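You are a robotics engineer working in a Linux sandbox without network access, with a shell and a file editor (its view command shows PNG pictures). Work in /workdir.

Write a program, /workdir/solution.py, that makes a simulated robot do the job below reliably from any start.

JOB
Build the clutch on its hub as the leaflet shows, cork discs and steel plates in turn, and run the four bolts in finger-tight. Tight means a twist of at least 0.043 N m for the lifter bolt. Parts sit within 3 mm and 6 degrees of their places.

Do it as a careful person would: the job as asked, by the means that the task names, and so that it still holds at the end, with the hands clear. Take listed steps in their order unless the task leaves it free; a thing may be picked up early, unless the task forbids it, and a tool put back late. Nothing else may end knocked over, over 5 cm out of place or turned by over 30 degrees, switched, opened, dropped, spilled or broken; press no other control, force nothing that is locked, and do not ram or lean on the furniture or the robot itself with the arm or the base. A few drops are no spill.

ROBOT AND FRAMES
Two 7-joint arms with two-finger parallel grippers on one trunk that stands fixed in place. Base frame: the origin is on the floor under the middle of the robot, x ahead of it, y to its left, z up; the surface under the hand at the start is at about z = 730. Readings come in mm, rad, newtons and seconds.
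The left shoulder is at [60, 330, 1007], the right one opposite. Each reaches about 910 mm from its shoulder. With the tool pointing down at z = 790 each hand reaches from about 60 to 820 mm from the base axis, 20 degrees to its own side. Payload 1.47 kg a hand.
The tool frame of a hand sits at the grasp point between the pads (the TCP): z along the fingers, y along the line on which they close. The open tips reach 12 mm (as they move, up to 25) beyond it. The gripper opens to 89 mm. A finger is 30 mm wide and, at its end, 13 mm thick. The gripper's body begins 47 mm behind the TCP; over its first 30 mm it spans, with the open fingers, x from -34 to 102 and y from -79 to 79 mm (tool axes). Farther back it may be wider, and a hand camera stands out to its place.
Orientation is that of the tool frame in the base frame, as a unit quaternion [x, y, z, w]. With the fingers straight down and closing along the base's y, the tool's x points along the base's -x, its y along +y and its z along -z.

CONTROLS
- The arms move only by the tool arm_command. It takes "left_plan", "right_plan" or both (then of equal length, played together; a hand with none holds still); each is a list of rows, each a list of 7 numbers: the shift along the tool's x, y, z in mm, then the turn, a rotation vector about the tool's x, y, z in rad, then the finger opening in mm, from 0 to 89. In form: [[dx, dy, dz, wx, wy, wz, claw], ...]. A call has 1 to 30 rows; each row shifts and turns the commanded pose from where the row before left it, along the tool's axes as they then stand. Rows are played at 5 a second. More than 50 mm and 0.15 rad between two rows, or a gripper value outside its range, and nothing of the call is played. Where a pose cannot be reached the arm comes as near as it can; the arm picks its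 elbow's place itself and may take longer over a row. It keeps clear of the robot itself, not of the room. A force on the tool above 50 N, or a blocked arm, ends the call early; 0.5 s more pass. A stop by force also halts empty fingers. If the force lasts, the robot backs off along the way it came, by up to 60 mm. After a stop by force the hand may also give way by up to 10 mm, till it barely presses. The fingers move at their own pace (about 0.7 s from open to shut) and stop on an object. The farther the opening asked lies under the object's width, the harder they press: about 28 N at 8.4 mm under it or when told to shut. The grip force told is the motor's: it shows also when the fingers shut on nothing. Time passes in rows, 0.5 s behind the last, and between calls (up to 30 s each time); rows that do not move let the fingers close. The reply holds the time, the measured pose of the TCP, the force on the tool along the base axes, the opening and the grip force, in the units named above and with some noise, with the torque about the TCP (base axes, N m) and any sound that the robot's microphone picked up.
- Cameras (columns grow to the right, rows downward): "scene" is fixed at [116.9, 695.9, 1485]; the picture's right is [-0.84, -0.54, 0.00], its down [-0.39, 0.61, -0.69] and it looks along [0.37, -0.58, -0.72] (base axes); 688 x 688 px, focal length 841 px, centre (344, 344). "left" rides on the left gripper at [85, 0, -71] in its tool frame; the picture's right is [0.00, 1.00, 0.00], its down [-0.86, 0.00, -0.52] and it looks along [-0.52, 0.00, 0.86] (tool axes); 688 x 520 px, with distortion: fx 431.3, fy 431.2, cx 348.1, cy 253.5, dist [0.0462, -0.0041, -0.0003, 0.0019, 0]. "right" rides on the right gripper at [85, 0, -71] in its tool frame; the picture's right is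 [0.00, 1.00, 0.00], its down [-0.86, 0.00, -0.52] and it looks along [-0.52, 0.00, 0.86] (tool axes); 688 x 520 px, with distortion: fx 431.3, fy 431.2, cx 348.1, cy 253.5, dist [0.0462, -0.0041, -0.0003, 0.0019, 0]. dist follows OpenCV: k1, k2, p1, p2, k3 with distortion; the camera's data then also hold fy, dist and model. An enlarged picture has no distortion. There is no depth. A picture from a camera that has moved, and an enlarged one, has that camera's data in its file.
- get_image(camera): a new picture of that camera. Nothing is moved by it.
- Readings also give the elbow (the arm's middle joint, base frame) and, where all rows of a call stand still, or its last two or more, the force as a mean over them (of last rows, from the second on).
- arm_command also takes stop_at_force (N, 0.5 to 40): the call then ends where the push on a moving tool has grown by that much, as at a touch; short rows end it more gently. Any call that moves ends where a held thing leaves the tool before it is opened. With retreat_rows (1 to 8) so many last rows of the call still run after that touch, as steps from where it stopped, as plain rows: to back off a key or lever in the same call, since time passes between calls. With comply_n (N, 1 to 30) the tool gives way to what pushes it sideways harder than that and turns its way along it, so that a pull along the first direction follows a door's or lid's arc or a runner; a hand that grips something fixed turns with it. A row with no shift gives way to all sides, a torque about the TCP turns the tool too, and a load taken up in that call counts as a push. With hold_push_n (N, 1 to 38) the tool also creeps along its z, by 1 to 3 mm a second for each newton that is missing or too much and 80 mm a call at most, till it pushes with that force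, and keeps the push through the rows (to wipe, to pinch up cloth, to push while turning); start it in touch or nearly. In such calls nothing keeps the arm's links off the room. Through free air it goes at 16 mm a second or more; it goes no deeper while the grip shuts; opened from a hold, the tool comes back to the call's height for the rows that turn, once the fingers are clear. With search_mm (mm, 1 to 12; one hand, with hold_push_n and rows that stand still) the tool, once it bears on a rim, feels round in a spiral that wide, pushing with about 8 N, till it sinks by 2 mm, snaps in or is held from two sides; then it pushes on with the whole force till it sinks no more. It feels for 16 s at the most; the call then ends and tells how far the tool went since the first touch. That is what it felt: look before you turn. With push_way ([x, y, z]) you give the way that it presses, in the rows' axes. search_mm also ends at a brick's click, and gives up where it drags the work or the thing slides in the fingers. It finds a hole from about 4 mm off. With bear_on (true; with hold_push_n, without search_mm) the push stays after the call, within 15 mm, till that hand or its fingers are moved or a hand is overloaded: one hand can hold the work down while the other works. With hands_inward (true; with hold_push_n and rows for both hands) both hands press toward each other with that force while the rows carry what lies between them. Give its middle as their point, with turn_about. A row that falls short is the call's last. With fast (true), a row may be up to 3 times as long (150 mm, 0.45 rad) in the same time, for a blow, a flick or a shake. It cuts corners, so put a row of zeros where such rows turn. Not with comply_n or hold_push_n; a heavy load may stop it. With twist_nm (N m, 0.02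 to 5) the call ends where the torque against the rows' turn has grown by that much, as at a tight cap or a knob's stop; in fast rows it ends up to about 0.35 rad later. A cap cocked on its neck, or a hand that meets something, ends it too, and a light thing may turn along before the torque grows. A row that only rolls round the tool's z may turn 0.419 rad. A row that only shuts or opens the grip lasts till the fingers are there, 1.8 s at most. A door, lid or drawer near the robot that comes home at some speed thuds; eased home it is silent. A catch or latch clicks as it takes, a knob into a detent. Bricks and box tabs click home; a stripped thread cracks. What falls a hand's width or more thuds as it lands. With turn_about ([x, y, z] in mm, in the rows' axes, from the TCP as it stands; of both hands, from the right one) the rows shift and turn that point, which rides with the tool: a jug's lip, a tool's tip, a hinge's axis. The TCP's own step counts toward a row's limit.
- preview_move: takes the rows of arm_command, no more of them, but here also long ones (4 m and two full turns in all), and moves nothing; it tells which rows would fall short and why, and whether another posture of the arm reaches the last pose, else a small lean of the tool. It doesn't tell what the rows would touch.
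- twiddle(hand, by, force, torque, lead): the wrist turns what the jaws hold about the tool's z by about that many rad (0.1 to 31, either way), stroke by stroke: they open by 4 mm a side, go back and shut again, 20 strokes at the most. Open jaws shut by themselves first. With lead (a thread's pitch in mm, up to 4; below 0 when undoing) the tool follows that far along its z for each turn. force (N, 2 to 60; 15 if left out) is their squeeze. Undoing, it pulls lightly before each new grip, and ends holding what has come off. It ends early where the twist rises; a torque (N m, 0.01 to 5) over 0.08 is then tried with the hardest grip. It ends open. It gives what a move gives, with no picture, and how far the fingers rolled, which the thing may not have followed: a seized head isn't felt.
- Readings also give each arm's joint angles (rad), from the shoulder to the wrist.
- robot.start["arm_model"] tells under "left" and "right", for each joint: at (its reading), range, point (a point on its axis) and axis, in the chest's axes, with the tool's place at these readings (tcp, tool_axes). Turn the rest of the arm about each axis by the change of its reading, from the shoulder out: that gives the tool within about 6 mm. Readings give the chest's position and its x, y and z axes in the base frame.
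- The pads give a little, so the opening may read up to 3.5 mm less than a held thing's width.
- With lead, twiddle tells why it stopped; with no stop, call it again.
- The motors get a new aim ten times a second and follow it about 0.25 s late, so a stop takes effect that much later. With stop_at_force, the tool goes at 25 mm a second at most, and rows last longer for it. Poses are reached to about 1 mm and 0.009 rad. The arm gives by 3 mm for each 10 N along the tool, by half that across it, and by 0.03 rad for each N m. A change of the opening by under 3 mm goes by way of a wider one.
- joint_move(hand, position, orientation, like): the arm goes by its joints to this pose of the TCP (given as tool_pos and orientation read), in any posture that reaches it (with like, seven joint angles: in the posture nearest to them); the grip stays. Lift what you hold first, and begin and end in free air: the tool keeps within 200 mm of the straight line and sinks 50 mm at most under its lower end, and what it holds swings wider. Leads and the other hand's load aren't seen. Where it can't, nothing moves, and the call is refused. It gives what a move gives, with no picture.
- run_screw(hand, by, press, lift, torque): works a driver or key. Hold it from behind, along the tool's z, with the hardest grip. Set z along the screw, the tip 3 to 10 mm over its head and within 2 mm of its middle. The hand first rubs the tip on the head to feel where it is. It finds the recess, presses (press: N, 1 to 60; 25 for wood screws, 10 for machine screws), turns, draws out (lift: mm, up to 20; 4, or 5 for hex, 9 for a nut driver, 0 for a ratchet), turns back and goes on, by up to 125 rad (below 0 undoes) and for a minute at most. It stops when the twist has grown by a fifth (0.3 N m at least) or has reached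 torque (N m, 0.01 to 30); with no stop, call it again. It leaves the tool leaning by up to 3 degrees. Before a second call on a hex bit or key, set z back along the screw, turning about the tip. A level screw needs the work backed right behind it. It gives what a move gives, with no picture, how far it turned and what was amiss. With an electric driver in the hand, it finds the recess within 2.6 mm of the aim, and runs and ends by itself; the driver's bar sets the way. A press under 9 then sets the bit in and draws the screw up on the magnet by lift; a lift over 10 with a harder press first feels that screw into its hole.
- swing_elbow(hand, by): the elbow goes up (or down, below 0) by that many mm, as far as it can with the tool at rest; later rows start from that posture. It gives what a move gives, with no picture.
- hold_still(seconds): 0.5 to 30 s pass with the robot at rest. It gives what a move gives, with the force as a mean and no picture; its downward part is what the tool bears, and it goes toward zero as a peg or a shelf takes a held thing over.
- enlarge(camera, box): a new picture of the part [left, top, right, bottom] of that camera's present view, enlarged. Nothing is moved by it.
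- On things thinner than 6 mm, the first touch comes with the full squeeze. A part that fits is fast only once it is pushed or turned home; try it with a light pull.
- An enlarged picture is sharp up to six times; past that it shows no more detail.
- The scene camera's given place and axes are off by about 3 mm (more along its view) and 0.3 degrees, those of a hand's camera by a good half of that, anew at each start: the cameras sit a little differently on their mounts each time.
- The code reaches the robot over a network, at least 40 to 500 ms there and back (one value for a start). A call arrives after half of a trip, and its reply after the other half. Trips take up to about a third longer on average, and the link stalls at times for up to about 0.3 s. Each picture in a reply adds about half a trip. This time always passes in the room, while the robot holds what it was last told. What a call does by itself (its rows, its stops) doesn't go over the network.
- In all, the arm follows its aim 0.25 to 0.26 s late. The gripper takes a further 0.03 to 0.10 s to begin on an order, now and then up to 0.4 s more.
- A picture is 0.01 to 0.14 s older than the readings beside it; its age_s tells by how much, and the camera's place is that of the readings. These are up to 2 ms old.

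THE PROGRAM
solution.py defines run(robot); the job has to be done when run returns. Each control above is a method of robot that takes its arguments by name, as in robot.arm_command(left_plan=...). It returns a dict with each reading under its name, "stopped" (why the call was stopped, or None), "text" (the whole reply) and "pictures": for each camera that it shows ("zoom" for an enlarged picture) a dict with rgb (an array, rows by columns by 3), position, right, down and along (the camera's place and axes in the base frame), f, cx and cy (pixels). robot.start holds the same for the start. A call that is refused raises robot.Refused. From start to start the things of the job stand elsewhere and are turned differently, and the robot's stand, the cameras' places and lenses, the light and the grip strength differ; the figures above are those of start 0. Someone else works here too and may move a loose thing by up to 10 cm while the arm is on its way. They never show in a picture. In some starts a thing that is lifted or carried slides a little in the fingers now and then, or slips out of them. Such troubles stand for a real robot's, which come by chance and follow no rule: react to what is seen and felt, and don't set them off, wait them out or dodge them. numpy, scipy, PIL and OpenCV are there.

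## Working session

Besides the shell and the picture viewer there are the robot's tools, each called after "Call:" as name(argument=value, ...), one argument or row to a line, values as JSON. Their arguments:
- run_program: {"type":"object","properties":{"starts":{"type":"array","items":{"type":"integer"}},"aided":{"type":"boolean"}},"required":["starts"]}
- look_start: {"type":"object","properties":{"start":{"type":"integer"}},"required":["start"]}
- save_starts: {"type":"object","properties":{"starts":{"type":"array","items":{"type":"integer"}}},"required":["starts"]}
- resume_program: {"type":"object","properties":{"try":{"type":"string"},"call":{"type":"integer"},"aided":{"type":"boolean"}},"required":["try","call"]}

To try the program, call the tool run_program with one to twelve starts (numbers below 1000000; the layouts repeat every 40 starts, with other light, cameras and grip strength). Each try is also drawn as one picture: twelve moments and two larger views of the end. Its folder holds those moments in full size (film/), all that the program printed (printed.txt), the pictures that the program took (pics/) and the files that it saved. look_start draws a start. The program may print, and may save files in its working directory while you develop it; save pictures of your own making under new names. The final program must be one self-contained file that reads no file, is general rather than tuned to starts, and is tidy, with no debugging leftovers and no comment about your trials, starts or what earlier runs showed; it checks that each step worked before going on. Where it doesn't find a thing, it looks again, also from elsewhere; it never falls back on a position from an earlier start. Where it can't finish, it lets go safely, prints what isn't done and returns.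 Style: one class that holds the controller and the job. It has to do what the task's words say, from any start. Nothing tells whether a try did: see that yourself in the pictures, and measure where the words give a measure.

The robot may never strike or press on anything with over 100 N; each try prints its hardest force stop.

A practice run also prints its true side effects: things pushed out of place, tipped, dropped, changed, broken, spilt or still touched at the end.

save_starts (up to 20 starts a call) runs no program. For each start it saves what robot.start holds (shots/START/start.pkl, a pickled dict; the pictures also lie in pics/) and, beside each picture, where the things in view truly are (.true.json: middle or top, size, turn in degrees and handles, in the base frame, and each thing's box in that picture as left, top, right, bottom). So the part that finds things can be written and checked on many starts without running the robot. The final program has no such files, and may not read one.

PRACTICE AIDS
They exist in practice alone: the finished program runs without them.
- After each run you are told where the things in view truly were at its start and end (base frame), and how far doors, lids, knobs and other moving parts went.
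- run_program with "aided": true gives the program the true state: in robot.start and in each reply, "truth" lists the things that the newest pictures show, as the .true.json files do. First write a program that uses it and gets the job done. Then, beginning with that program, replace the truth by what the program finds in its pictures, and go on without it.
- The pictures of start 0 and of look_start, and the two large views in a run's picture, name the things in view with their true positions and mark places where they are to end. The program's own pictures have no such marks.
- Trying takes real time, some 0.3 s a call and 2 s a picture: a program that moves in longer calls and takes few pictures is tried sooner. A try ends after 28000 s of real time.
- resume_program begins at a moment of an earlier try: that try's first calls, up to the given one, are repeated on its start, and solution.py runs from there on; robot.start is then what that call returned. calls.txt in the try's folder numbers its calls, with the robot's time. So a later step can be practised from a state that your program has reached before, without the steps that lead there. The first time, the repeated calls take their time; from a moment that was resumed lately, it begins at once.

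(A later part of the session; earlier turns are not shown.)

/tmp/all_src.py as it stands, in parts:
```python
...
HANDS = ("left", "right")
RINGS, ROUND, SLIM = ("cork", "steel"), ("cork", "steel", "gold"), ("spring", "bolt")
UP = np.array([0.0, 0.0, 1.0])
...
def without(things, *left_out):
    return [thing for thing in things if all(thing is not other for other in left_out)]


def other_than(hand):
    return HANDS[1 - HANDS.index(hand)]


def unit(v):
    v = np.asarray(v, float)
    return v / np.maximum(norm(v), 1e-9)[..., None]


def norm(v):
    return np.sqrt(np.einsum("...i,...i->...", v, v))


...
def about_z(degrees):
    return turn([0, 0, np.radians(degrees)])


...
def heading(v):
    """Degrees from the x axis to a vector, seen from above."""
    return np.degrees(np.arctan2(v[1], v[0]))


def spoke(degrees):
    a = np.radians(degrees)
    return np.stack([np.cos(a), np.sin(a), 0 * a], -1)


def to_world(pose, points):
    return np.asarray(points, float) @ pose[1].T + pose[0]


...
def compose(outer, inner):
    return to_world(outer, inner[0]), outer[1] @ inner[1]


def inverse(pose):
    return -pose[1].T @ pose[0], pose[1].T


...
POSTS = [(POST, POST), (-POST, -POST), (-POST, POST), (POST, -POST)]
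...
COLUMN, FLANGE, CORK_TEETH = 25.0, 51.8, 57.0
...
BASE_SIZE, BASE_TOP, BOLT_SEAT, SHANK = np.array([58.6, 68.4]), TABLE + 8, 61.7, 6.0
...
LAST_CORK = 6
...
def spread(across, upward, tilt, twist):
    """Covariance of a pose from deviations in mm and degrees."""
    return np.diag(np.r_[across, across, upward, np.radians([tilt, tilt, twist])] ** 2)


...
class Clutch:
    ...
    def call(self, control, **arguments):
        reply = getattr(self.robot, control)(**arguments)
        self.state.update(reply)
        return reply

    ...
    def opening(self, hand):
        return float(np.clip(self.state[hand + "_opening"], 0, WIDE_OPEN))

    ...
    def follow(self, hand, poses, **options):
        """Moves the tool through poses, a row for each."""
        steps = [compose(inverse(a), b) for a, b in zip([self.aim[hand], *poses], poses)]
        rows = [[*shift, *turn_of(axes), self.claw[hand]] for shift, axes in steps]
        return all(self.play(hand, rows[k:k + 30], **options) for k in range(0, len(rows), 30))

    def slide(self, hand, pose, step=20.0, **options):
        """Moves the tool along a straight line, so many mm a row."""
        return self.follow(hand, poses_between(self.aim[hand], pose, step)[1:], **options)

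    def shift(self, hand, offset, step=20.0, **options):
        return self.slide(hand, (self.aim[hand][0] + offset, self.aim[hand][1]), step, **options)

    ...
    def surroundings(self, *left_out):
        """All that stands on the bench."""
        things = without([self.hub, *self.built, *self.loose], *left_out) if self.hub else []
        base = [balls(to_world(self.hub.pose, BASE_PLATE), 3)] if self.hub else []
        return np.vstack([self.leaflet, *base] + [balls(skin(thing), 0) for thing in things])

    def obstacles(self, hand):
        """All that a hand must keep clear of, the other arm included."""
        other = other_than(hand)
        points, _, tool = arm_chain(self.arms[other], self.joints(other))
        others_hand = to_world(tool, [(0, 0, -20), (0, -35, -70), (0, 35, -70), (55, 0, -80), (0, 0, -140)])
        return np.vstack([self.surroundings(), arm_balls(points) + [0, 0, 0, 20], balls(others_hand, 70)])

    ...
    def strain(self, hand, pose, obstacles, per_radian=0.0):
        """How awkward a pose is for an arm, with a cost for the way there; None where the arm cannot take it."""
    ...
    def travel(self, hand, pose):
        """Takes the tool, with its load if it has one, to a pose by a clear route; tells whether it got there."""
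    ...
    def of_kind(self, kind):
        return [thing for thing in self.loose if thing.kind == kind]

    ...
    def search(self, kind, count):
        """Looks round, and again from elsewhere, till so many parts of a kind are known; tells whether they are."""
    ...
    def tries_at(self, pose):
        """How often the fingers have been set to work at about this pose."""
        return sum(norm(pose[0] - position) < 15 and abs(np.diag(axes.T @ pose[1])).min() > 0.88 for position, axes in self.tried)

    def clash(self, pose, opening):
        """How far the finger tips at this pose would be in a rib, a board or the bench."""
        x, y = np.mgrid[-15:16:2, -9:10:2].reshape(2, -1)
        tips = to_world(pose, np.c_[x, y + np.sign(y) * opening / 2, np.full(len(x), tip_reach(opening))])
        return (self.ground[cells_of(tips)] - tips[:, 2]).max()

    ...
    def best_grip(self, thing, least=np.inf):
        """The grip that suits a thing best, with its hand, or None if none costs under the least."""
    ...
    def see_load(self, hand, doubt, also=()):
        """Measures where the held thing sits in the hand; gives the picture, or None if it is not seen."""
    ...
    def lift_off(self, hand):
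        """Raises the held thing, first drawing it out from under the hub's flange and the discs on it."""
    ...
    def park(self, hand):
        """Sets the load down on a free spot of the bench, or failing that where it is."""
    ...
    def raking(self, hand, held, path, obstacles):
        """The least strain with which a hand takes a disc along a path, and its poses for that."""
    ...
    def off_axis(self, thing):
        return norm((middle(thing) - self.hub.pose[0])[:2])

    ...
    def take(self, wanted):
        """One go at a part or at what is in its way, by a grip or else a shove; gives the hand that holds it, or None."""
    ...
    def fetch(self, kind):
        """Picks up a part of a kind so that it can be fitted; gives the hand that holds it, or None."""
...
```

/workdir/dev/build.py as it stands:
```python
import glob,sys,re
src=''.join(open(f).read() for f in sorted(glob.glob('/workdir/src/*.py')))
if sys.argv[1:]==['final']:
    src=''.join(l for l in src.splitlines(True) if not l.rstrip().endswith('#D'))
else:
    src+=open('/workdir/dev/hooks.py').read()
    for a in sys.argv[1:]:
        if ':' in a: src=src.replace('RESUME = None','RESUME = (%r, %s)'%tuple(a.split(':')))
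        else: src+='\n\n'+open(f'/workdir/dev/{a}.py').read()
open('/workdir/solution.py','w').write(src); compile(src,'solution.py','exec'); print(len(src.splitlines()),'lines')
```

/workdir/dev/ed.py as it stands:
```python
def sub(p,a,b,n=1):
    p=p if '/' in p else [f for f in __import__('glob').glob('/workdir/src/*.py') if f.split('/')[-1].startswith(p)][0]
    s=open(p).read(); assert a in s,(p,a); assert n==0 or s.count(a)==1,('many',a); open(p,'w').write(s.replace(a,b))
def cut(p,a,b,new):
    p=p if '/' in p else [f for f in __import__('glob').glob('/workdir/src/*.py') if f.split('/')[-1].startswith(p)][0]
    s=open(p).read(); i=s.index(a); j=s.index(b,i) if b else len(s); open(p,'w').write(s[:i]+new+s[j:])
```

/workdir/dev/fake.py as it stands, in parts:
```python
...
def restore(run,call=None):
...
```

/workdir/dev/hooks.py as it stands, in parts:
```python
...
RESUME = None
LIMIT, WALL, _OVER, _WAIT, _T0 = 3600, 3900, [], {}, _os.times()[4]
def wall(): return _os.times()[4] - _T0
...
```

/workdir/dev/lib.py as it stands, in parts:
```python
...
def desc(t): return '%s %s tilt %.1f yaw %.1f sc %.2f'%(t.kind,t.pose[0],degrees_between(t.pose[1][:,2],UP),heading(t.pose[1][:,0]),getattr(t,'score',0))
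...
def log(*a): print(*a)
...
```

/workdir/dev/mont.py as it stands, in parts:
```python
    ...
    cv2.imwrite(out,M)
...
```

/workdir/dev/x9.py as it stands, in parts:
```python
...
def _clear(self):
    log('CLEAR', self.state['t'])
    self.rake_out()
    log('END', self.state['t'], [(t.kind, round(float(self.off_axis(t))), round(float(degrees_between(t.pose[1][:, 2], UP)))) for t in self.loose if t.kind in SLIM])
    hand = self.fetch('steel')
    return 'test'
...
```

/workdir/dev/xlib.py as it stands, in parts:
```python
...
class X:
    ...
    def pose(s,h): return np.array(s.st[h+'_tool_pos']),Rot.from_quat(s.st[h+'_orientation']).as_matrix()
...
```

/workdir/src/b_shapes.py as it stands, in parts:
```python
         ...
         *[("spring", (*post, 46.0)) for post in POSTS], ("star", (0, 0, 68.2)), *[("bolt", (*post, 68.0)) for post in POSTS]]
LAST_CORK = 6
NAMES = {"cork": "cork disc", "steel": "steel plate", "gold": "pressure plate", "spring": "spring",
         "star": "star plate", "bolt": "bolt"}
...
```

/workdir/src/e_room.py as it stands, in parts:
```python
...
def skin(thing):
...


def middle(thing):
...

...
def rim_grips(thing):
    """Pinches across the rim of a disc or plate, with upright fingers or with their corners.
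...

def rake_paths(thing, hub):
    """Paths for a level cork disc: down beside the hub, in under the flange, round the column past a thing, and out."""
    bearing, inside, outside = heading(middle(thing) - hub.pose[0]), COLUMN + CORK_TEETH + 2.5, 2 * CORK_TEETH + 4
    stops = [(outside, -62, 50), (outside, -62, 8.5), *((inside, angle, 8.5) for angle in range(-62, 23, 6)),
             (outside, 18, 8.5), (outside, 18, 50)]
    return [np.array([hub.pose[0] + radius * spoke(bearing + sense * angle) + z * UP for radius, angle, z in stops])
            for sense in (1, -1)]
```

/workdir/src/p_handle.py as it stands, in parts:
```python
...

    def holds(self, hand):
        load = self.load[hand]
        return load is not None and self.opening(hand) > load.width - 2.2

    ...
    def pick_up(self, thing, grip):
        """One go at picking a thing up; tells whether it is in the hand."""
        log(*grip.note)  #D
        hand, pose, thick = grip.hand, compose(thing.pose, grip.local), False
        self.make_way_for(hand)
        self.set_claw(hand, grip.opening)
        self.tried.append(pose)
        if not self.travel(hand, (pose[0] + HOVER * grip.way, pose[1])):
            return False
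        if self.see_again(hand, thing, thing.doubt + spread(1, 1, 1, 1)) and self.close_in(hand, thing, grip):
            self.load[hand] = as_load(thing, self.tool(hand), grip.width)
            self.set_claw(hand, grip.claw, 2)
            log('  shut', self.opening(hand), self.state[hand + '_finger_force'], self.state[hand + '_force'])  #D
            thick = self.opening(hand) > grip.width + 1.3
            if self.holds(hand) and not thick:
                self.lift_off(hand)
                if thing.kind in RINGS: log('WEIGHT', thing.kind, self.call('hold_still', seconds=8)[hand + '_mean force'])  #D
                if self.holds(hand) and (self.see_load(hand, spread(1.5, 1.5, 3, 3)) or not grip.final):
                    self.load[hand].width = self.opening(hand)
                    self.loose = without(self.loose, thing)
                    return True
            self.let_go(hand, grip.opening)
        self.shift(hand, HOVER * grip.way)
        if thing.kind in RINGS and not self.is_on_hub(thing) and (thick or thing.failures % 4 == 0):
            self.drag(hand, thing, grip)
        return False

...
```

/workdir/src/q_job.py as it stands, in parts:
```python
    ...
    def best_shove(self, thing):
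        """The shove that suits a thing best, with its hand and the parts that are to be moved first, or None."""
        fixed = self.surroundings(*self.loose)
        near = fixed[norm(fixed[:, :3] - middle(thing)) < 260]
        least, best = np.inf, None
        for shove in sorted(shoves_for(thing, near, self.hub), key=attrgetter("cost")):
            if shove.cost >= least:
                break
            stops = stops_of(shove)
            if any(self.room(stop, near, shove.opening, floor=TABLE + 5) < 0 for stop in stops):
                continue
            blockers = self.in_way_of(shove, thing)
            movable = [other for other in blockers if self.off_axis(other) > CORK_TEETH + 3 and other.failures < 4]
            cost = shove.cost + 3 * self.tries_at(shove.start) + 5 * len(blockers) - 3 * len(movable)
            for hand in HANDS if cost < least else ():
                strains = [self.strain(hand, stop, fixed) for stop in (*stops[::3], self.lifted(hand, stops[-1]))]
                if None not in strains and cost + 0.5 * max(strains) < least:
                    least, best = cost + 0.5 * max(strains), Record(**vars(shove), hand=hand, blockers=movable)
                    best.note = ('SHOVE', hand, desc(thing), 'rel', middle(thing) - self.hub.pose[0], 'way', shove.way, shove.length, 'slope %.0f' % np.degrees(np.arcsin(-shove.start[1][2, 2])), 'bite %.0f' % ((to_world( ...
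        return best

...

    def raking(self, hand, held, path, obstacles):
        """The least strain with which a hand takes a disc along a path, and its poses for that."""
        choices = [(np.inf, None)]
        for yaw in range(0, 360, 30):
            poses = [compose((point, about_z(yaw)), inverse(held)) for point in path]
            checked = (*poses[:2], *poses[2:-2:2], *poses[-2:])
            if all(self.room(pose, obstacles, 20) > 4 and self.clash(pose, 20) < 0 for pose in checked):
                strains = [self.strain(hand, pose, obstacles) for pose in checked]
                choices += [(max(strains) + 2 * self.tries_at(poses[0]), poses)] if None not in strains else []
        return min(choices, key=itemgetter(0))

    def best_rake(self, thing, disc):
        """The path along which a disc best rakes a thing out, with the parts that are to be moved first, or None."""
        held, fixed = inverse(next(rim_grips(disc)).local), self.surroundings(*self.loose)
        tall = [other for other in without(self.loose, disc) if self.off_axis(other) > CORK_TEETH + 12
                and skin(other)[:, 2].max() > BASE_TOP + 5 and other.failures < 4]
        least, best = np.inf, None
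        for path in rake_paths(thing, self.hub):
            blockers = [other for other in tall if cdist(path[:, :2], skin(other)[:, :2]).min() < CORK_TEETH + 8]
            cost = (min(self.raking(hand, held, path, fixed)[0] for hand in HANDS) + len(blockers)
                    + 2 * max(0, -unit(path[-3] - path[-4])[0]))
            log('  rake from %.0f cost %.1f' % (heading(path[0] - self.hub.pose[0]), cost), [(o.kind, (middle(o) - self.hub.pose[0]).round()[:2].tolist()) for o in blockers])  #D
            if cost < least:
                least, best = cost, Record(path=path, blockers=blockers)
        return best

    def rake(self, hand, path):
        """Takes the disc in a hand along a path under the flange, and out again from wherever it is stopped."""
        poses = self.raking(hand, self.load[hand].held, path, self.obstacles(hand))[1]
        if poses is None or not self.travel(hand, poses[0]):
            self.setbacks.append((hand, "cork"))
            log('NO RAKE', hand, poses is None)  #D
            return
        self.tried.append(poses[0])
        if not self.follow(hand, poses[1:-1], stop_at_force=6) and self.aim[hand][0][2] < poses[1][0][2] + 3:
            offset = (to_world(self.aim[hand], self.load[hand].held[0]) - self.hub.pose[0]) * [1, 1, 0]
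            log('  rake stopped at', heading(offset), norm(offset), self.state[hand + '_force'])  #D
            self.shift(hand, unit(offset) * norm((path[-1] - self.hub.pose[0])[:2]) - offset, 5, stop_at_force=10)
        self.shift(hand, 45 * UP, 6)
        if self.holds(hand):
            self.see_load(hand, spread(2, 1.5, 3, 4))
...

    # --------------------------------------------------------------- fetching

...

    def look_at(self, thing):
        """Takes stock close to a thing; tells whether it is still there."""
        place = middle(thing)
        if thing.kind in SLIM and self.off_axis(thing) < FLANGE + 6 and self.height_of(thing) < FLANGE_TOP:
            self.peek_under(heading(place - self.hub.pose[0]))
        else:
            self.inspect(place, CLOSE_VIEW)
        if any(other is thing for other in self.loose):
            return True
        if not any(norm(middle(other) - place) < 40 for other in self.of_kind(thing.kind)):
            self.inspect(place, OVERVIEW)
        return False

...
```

```bash
cd /workdir/dev; cat > /tmp/e.py <<'EOF'
from ed import *
sub('p_handle','''            if self.holds(hand) and not thick:
                self.lift_off(hand)
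                if thing.kind in RINGS: log('WEIGHT', thing.kind, self.call('hold_still', seconds=8)[hand + '_mean force'])  #D
                if self.holds(hand) and (self.see_load(hand, spread(1.5, 1.5, 3, 3)) or not grip.final):
                    self.load[hand].width = self.opening(hand)
                    self.loose = without(self.loose, thing)
                    return True
''','''            if self.holds(hand) and not double:
                gripped = self.aim[hand]
                self.lift_off(hand)
                double = thing.kind in RINGS and self.weight(hand) > 1.5 * STEEL_WEIGHT
                if double:
                    self.slide(hand, gripped, 2, stop_at_force=3)
                elif self.holds(hand) and (self.see_load(hand, spread(1.5, 1.5, 3, 3)) or not grip.final):
                    self.load[hand].width = self.opening(hand)
                    self.loose = without(self.loose, thing)
                    return True
''')
sub('p_handle','hand, pose, thick = grip.hand','hand, pose, double = grip.hand')
sub('p_handle','thick = self.opening(hand) > grip.width + 1.3','double = self.opening(hand) > grip.width + 1.3')
sub('p_handle','(thick or thing.failures','(double or thing.failures')
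sub('p_handle','''    def holds(self, hand):''','''    def weight(self, hand):
        force = self.call("hold_still", seconds=8)[hand + "_mean force"]
        log('WEIGHT', self.load[hand].kind, force)  #D
        return -force[2]

    def holds(self, hand):''')
sub('b_shapes','LAST_CORK = 6','LAST_CORK = 6\nSTEEL_WEIGHT = 0.42')
cut('e_room','def rake_paths',None,'''def rake_paths(thing, hub):
    """Paths for a level cork disc: down beside the hub, in under the flange, round the column past a thing, and out."""
    bearing, inside, outside = heading(middle(thing) - hub.pose[0]), COLUMN + CORK_TEETH + 2.5, 2 * CORK_TEETH + 4
    for first, sense in product((-62, -98), (1, -1)):
        stops = [(outside, first, 50), (outside, first, 9), *((inside, angle, 9) for angle in range(first, 23, 6)),
                 (outside, 18, 9), (outside, 18, 50)]
        yield np.array([hub.pose[0] + radius * spoke(bearing + sense * angle) + z * UP for radius, angle, z in stops])
''')
sub('q_job','''        least, best = np.inf, None
        for shove in sorted(''','''        least, best = 9 if thing.kind in SLIM and len(self.built) == LAST_CORK else np.inf, None
        for shove in sorted(''')
cut('q_job','    def raking(','    # --------------------------------------------------------------- fetching','''    def raking(self, hand, held, path, obstacles):
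        """The least strain with which a hand takes a disc along a path, and its poses for that."""
        choices = [(np.inf, None)]
        for yaw in range(0, 360, 30):
            poses = [compose((point, about_z(yaw)), inverse(held)) for point in path]
            checked = (*poses[:2], *poses[2:-2:2], *poses[-2:])
            room = min(self.room(pose, obstacles, 20) for pose in checked)
            if room > 2 and all(self.clash(pose, 20) < 0.5 for pose in checked):
                strains = [self.strain(hand, pose, obstacles) for pose in checked]
                choices += [(max(strains) + 8 / room, poses)] if None not in strains else []
        return min(choices, key=itemgetter(0))

    def best_rake(self, thing, disc):
        """The path along which a disc best rakes a thing out, with its hand and the parts to be moved first, or None."""
        held, fixed = inverse(next(rim_grips(disc)).local), self.surroundings(*self.loose)
        tall = [other for other in without(self.loose, disc) if skin(other)[:, 2].max() > BASE_TOP + 5]
        least, best = np.inf, None
        for path in rake_paths(thing, self.hub):
            blockers = [other for other in tall if is_swept(other, path) and not self.is_sheltered(other)]
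            jams = [other for other in tall if is_swept(other, path[:3]) and self.is_sheltered(other)]
            cost = (len(blockers) + 5 * len(jams) + len(path) / 10 + 2 * max(0, -unit(path[-3] - path[-4])[0])
                    + 4 * self.tries_at((path[0], np.eye(3))) + sum(other.failures for other in blockers))
            for hand in HANDS:
                total = cost + self.raking(hand, held, path, fixed)[0] if cost < least else np.inf
                log('  rake from %.0f' % heading(path[0] - self.hub.pose[0]), hand, 'cost %.1f %.1f' % (cost, total), len(jams), [(o.kind, (middle(o) - self.hub.pose[0]).round()[:2].tolist()) for o in blockers])  #D
                if total < least:
                    least, best = total, Record(path=path, hand=hand, blockers=blockers)
        return best

    def rake(self, hand, path):
        """Takes the disc in a hand along a path, and out from wherever it is stopped; tells whether it got there."""
        poses = self.raking(hand, self.load[hand].held, path, self.obstacles(hand))[1]
        if poses is None or not self.travel(hand, poses[0]):
            log('NO RAKE', hand, poses is None)  #D
            return False
        if not self.follow(hand, poses[1:-1], stop_at_force=6) and self.aim[hand][0][2] < poses[1][0][2] + 3:
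            offset = (to_world(self.aim[hand], self.load[hand].held[0]) - self.hub.pose[0]) * [1, 1, 0]
            log('  rake stopped at', heading(offset), norm(offset), self.state[hand + '_force'])  #D
            self.shift(hand, unit(offset) * norm((path[-1] - self.hub.pose[0])[:2]) - offset, 5, stop_at_force=10)
        self.shift(hand, 45 * UP, 6)
        if self.holds(hand):
            self.see_load(hand, spread(2, 1.5, 3, 4))
        return True

    def rake_out(self, thing):
        """One go at raking a thing out with the teeth of a cork disc, or at moving what is in the way of that."""
        log('RAKE', desc(thing), 'rel', middle(thing) - self.hub.pose[0])  #D
        plan = self.search("cork", 1) and self.best_rake(thing, self.of_kind("cork")[0])
        if not plan:
            thing.failures += 4
        elif plan.blockers:
            self.move_aside(min(plan.blockers, key=self.effort))
        else:
            self.setbacks = [(other_than(plan.hand), "cork")] * 3
            hand = self.fetch("cork")
            raked = hand and self.rake(hand, plan.path)
            if hand:
                self.park(hand)
            if raked or hand == plan.hand:
                self.tried.append((plan.path[0], np.eye(3)))
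            counts = {kind: len(self.of_kind(kind)) for kind in SLIM if raked}
            self.loose = [other for other in self.loose if not (other.kind in counts and is_swept(other, plan.path))]
            for kind, count in counts.items():
                self.search(kind, count)

    def move_aside(self, thing):
        hand = self.take(thing)
        if hand:
            self.park(hand)

    def clear_hub(self):
        """Frees the small parts by the hub that no grip reaches, while a cork disc is left to rake with."""
        for kind in SLIM:
            self.search(kind, len(POSTS))
        for _ in range(24):
            stuck = (thing for thing in sorted(self.loose, key=attrgetter("failures"))
                     if self.is_sheltered(thing) and thing.failures < 12 and not self.best_grip(thing))
            thing = next(stuck, None)
            if thing is None:
                return
            log('STUCK', desc(thing), thing.failures, 'rel', middle(thing) - self.hub.pose[0])  #D
            (self.move_aside if thing.failures < 4 else self.rake_out)(thing)

''')
sub('q_job','''    def look_at(self, thing):''','''    def is_sheltered(self, thing):
        return thing.kind in SLIM and self.off_axis(thing) < CORK_TEETH + 12

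    def look_at(self, thing):''')
sub('q_job','self.rake_out()','self.clear_hub()')
open('/workdir/src/e_room.py','a').write('''

def is_swept(thing, path):
    return cdist(path[:, :2], skin(thing)[:, :2]).min() < CORK_TEETH + 8
''')
EOF
python3 - < /tmp/e.py; cd ..; python3 dev/build.py; cat dev/lib.py | head -20
```

```text
2320 lines
import glob,pickle,sys,os,time,json
sys.path.insert(0,'/workdir/dev')
from mont import mont
_src=''.join(open(_f).read() for _f in sorted(glob.glob('/workdir/src/*.py'))); open('/tmp/all_src.py','w').write(_src); exec(compile(_src,'/tmp/all_src.py','exec'),globals())
np.set_printoptions(precision=2,suppress=True,linewidth=200)
def oldviews(run,tag):
    L=pickle.load(open(f'/workdir/runs/{run}/log.pkl','rb'))
    return [make_view(l['pics']['zoom']) for l in L if l['name']=='enlarge' and l['tag']==tag]
def draw(view,things,im=None,sc=1,col=(0,255,0),covers=()):
    im=cv2.resize(view.rgb[...,::-1].copy(),None,fx=sc,fy=sc,interpolation=cv2.INTER_CUBIC) if im is None else im
    for t in things:
        P,T=outline(view,t.kind,t.pose,covers)
        for u in (project(view,P)+.5)*sc-.5: cv2.circle(im,(int(u[0]*16),int(u[1]*16)),14,col,-1,cv2.LINE_AA,4)
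    return im
def desc(t): return '%s %s tilt %.1f yaw %.1f sc %.2f'%(t.kind,t.pose[0],degrees_between(t.pose[1][:,2],UP),heading(t.pose[1][:,0]),getattr(t,'score',0))
def pklviews(run,tag=None):
    out=[]
    for c in pickle.load(open(f'/workdir/runs/{run}/views.pkl','rb')):
        if tag is None or c['tag']==tag:
            c['rgb']=cv2.imdecode(c['png'],1)[...,::-1]; v=make_view(c); v.raw=c; out.append(v)
```

```bash
cd /workdir/dev; timeout 500 python3 -u - <<'EOF'
from fake import *
import builtins
globals()['log']=lambda *a: None
import lib; lib.log=print
for run,call in (('067_start73',96),('067_start78',109),('067_start49',97)):
    c=restore(run,call)
    st=[t for t in c.loose if c.is_sheltered(t)]
    for t in st:
        t0=time.time(); g=c.best_grip(t); t1=time.time()
        print(run,desc(t),middle(t)-c.hub.pose[0],'grip',bool(g),'%.1fs'%(t1-t0))
        if not g:
            p=c.best_rake(t,c.of_kind('cork')[0]); print(' ->',p and (p.hand,len(p.blockers)),'%.1fs'%(time.time()-t1))
EOF
```

```text
067_start73 bolt [323.26 -63.12 737.92] tilt 0.4 yaw 15.4 sc 0.69 [-6.8  61.78 10.12] grip True 0.3s
067_start73 spring [ 301.09 -150.13  739.05] tilt 0.6 yaw 150.0 sc 0.82 [-28.96 -25.28  12.05] grip False 0.5s
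  rake from 159 left cost 3.9 4.3 0 [('bolt', [27.0, -96.0]), ('spring', [-96.0, 88.0])]
  rake from 159 right cost 3.9 inf 0 [('bolt', [27.0, -96.0]), ('spring', [-96.0, 88.0])]
  rake from -77 left cost 9.7 inf 1 [('steel', [74.0, -182.0]), ('bolt', [27.0, -96.0])]
  rake from -77 right cost 9.7 inf 1 [('steel', [74.0, -182.0]), ('bolt', [27.0, -96.0])]
  rake from 123 left cost 9.5 inf 1 [('bolt', [27.0, -96.0]), ('spring', [-96.0, 88.0])]
  rake from 123 right cost 9.5 inf 1 [('bolt', [27.0, -96.0]), ('spring', [-96.0, 88.0])]
  rake from -41 left cost 11.3 inf 1 [('steel', [74.0, -182.0]), ('spring', [78.0, -23.0]), ('bolt', [27.0, -96.0])]
  rake from -41 right cost 11.3 inf 1 [('steel', [74.0, -182.0]), ('spring', [78.0, -23.0]), ('bolt', [27.0, -96.0])]
 -> ('left', 2) 0.7s
067_start73 spring [ 356.95 -149.67  741.11] tilt 0.8 yaw 149.8 sc 0.79 [ 26.83 -24.56  14.11] grip False 0.5s
  rake from -104 left cost 10.9 11.4 1 [('steel', [-69.0, -220.0]), ('steel', [74.0, -182.0]), ('spring', [78.0, -23.0]), ('bolt', [27.0, -96.0])]
  rake from -104 right cost 10.9 12.1 1 [('steel', [-69.0, -220.0]), ('steel', [74.0, -182.0]), ('spring', [78.0, -23.0]), ('bolt', [27.0, -96.0])]
  rake from 20 left cost 6.7 7.1 0 [('steel', [74.0, -182.0]), ('spring', [78.0, -23.0]), ('bolt', [27.0, -96.0])]
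  rake from 20 right cost 6.7 7.1 0 [('steel', [74.0, -182.0]), ('spring', [78.0, -23.0]), ('bolt', [27.0, -96.0])]
  rake from -140 left cost 10.5 inf 1 [('steel', [74.0, -182.0]), ('spring', [78.0, -23.0]), ('bolt', [27.0, -96.0])]
  rake from -140 right cost 10.5 inf 1 [('steel', [74.0, -182.0]), ('spring', [78.0, -23.0]), ('bolt', [27.0, -96.0])]
  rake from 56 left cost 13.3 inf 1 [('steel', [74.0, -182.0]), ('spring', [78.0, -23.0]), ('bolt', [27.0, -96.0]), ('bolt', [48.0, 99.0])]
  rake from 56 right cost 13.3 inf 1 [('steel', [74.0, -182.0]), ('spring', [78.0, -23.0]), ('bolt', [27.0, -96.0]), ('bolt', [48.0, 99.0])]
 -> ('left', 3) 1.2s
067_start78 bolt [393.41 -51.09 730.44] tilt 0.7 yaw -28.4 sc 0.55 [ 63.63 -26.67   2.64] grip True 0.4s
067_start78 bolt [286.04 -37.69 737.47] tilt 1.0 yaw -25.0 sc 1.00 [-43.73 -12.99   9.67] grip False 0.5s
  rake from 135 left cost 3.9 4.5 0 [('spring', [-49.0, -96.0]), ('bolt', [-96.0, 27.0])]
  rake from 135 right cost 3.9 inf 0 [('spring', [-49.0, -96.0]), ('bolt', [-96.0, 27.0])]
  rake from -101 left cost 3.9 4.3 0 [('spring', [-49.0, -96.0]), ('bolt', [-96.0, 27.0])]
  rake from -101 right cost 3.9 inf 0 [('spring', [-49.0, -96.0]), ('bolt', [-96.0, 27.0])]
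  rake from 99 left cost 4.5 inf 0 [('spring', [-49.0, -96.0]), ('bolt', [-96.0, 27.0])]
  rake from 99 right cost 4.5 inf 0 [('spring', [-49.0, -96.0]), ('bolt', [-96.0, 27.0])]
  rake from -65 left cost 10.5 inf 1 [('steel', [144.0, -134.0]), ('spring', [-49.0, -96.0]), ('bolt', [-96.0, 27.0])]
  rake from -65 right cost 10.5 inf 1 [('steel', [144.0, -134.0]), ('spring', [-49.0, -96.0]), ('bolt', [-96.0, 27.0])]
 -> ('left', 2) 1.3s
067_start49 spring [409.97  10.42 740.05] tilt 1.2 yaw -60.1 sc 0.66 [-19.92  35.02  13.05] grip False 0.6s
  rake from 58 left cost 12.2 13.2 1 [('spring', [76.0, 39.0]), ('bolt', [-94.0, 28.0]), ('cork', [5.0, 181.0]), ('bolt', [73.0, 89.0])]
  rake from 58 right cost 12.2 13.6 1 [('spring', [76.0, 39.0]), ('bolt', [-94.0, 28.0]), ('cork', [5.0, 181.0]), ('bolt', [73.0, 89.0])]
  rake from -178 left cost 9.9 10.5 1 [('steel', [-37.0, -97.0]), ('bolt', [-94.0, 28.0]), ('cork', [5.0, 181.0])]
  rake from -178 right cost 9.9 11.7 1 [('steel', [-37.0, -97.0]), ('bolt', [-94.0, 28.0]), ('cork', [5.0, 181.0])]
  rake from 22 left cost 12.8 inf 1 [('spring', [76.0, 39.0]), ('bolt', [-94.0, 28.0]), ('cork', [5.0, 181.0]), ('bolt', [73.0, 89.0])]
  rake from 22 right cost 12.8 inf 1 [('spring', [76.0, 39.0]), ('bolt', [-94.0, 28.0]), ('cork', [5.0, 181.0]), ('bolt', [73.0, 89.0])]
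  rake from -142 left cost 10.5 inf 1 [('steel', [-37.0, -97.0]), ('bolt', [-94.0, 28.0]), ('cork', [5.0, 181.0])]
  rake from -142 right cost 10.5 inf 1 [('steel', [-37.0, -97.0]), ('bolt', [-94.0, 28.0]), ('cork', [5.0, 181.0])]
 -> ('left', 3) 1.3s
067_start49 spring [450.32   7.4  739.39] tilt 0.5 yaw 149.9 sc 0.75 [20.28 32.1  12.39] grip False 0.5s
  rake from -4 left cost 6.8 11.1 0 [('spring', [76.0, 39.0]), ('cork', [5.0, 181.0]), ('bolt', [73.0, 89.0])]
  rake from -4 right cost 6.8 7.4 0 [('spring', [76.0, 39.0]), ('cork', [5.0, 181.0]), ('bolt', [73.0, 89.0])]
  rake from 120 left cost 10.9 inf 1 [('spring', [76.0, 39.0]), ('bolt', [-94.0, 28.0]), ('cork', [5.0, 181.0]), ('bolt', [73.0, 89.0])]
  rake from 120 right cost 10.9 inf 1 [('spring', [76.0, 39.0]), ('bolt', [-94.0, 28.0]), ('cork', [5.0, 181.0]), ('bolt', [73.0, 89.0])]
  rake from -40 left cost 8.4 inf 0 [('steel', [-37.0, -97.0]), ('spring', [76.0, 39.0]), ('cork', [5.0, 181.0]), ('bolt', [73.0, 89.0])]
  rake from -40 right cost 8.4 inf 0 [('steel', [-37.0, -97.0]), ('spring', [76.0, 39.0]), ('cork', [5.0, 181.0]), ('bolt', [73.0, 89.0])]
  rake from 156 left cost 16.5 inf 2 [('spring', [76.0, 39.0]), ('bolt', [-94.0, 28.0]), ('cork', [5.0, 181.0]), ('bolt', [73.0, 89.0])]
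  rake from 156 right cost 16.5 inf 2 [('spring', [76.0, 39.0]), ('bolt', [-94.0, 28.0]), ('cork', [5.0, 181.0]), ('bolt', [73.0, 89.0])]
 -> ('right', 3) 0.6s
067_start49 bolt [375.18 -29.93 738.27] tilt 0.6 yaw -12.7 sc 0.95 [-54.84  -5.03  10.47] grip False 0.6s
  rake from 123 left cost 9.9 10.3 1 [('steel', [-37.0, -97.0]), ('bolt', [-94.0, 28.0]), ('cork', [5.0, 181.0])]
  rake from 123 right cost 9.9 11.4 1 [('steel', [-37.0, -97.0]), ('bolt', [-94.0, 28.0]), ('cork', [5.0, 181.0])]
  rake from -113 left cost 4.9 5.3 0 [('steel', [-37.0, -97.0]), ('steel', [27.0, -179.0]), ('bolt', [-94.0, 28.0])]
  rake from -113 right cost 4.9 5.4 0 [('steel', [-37.0, -97.0]), ('steel', [27.0, -179.0]), ('bolt', [-94.0, 28.0])]
  rake from 87 left cost 16.5 inf 2 [('steel', [-37.0, -97.0]), ('bolt', [-94.0, 28.0]), ('cork', [5.0, 181.0]), ('bolt', [73.0, 89.0])]
  rake from 87 right cost 16.5 inf 2 [('steel', [-37.0, -97.0]), ('bolt', [-94.0, 28.0]), ('cork', [5.0, 181.0]), ('bolt', [73.0, 89.0])]
  rake from -77 left cost 6.5 inf 0 [('gold', [-16.0, -223.0]), ('steel', [-37.0, -97.0]), ('steel', [27.0, -179.0]), ('bolt', [-94.0, 28.0])]
  rake from -77 right cost 6.5 inf 0 [('gold', [-16.0, -223.0]), ('steel', [-37.0, -97.0]), ('steel', [27.0, -179.0]), ('bolt', [-94.0, 28.0])]
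 -> ('left', 3) 1.5s
```

```bash
cd /workdir; sed -i 's/= 3600, 3900,/= 3600, 3600,/' dev/hooks.py; python3 dev/build.py; rm -rf src_bak_0005; cp -r src src_bak_0005; df -h /workdir | tail -1
```

```text
2320 lines
/dev/vda        252G   17G   65G  21% /
```

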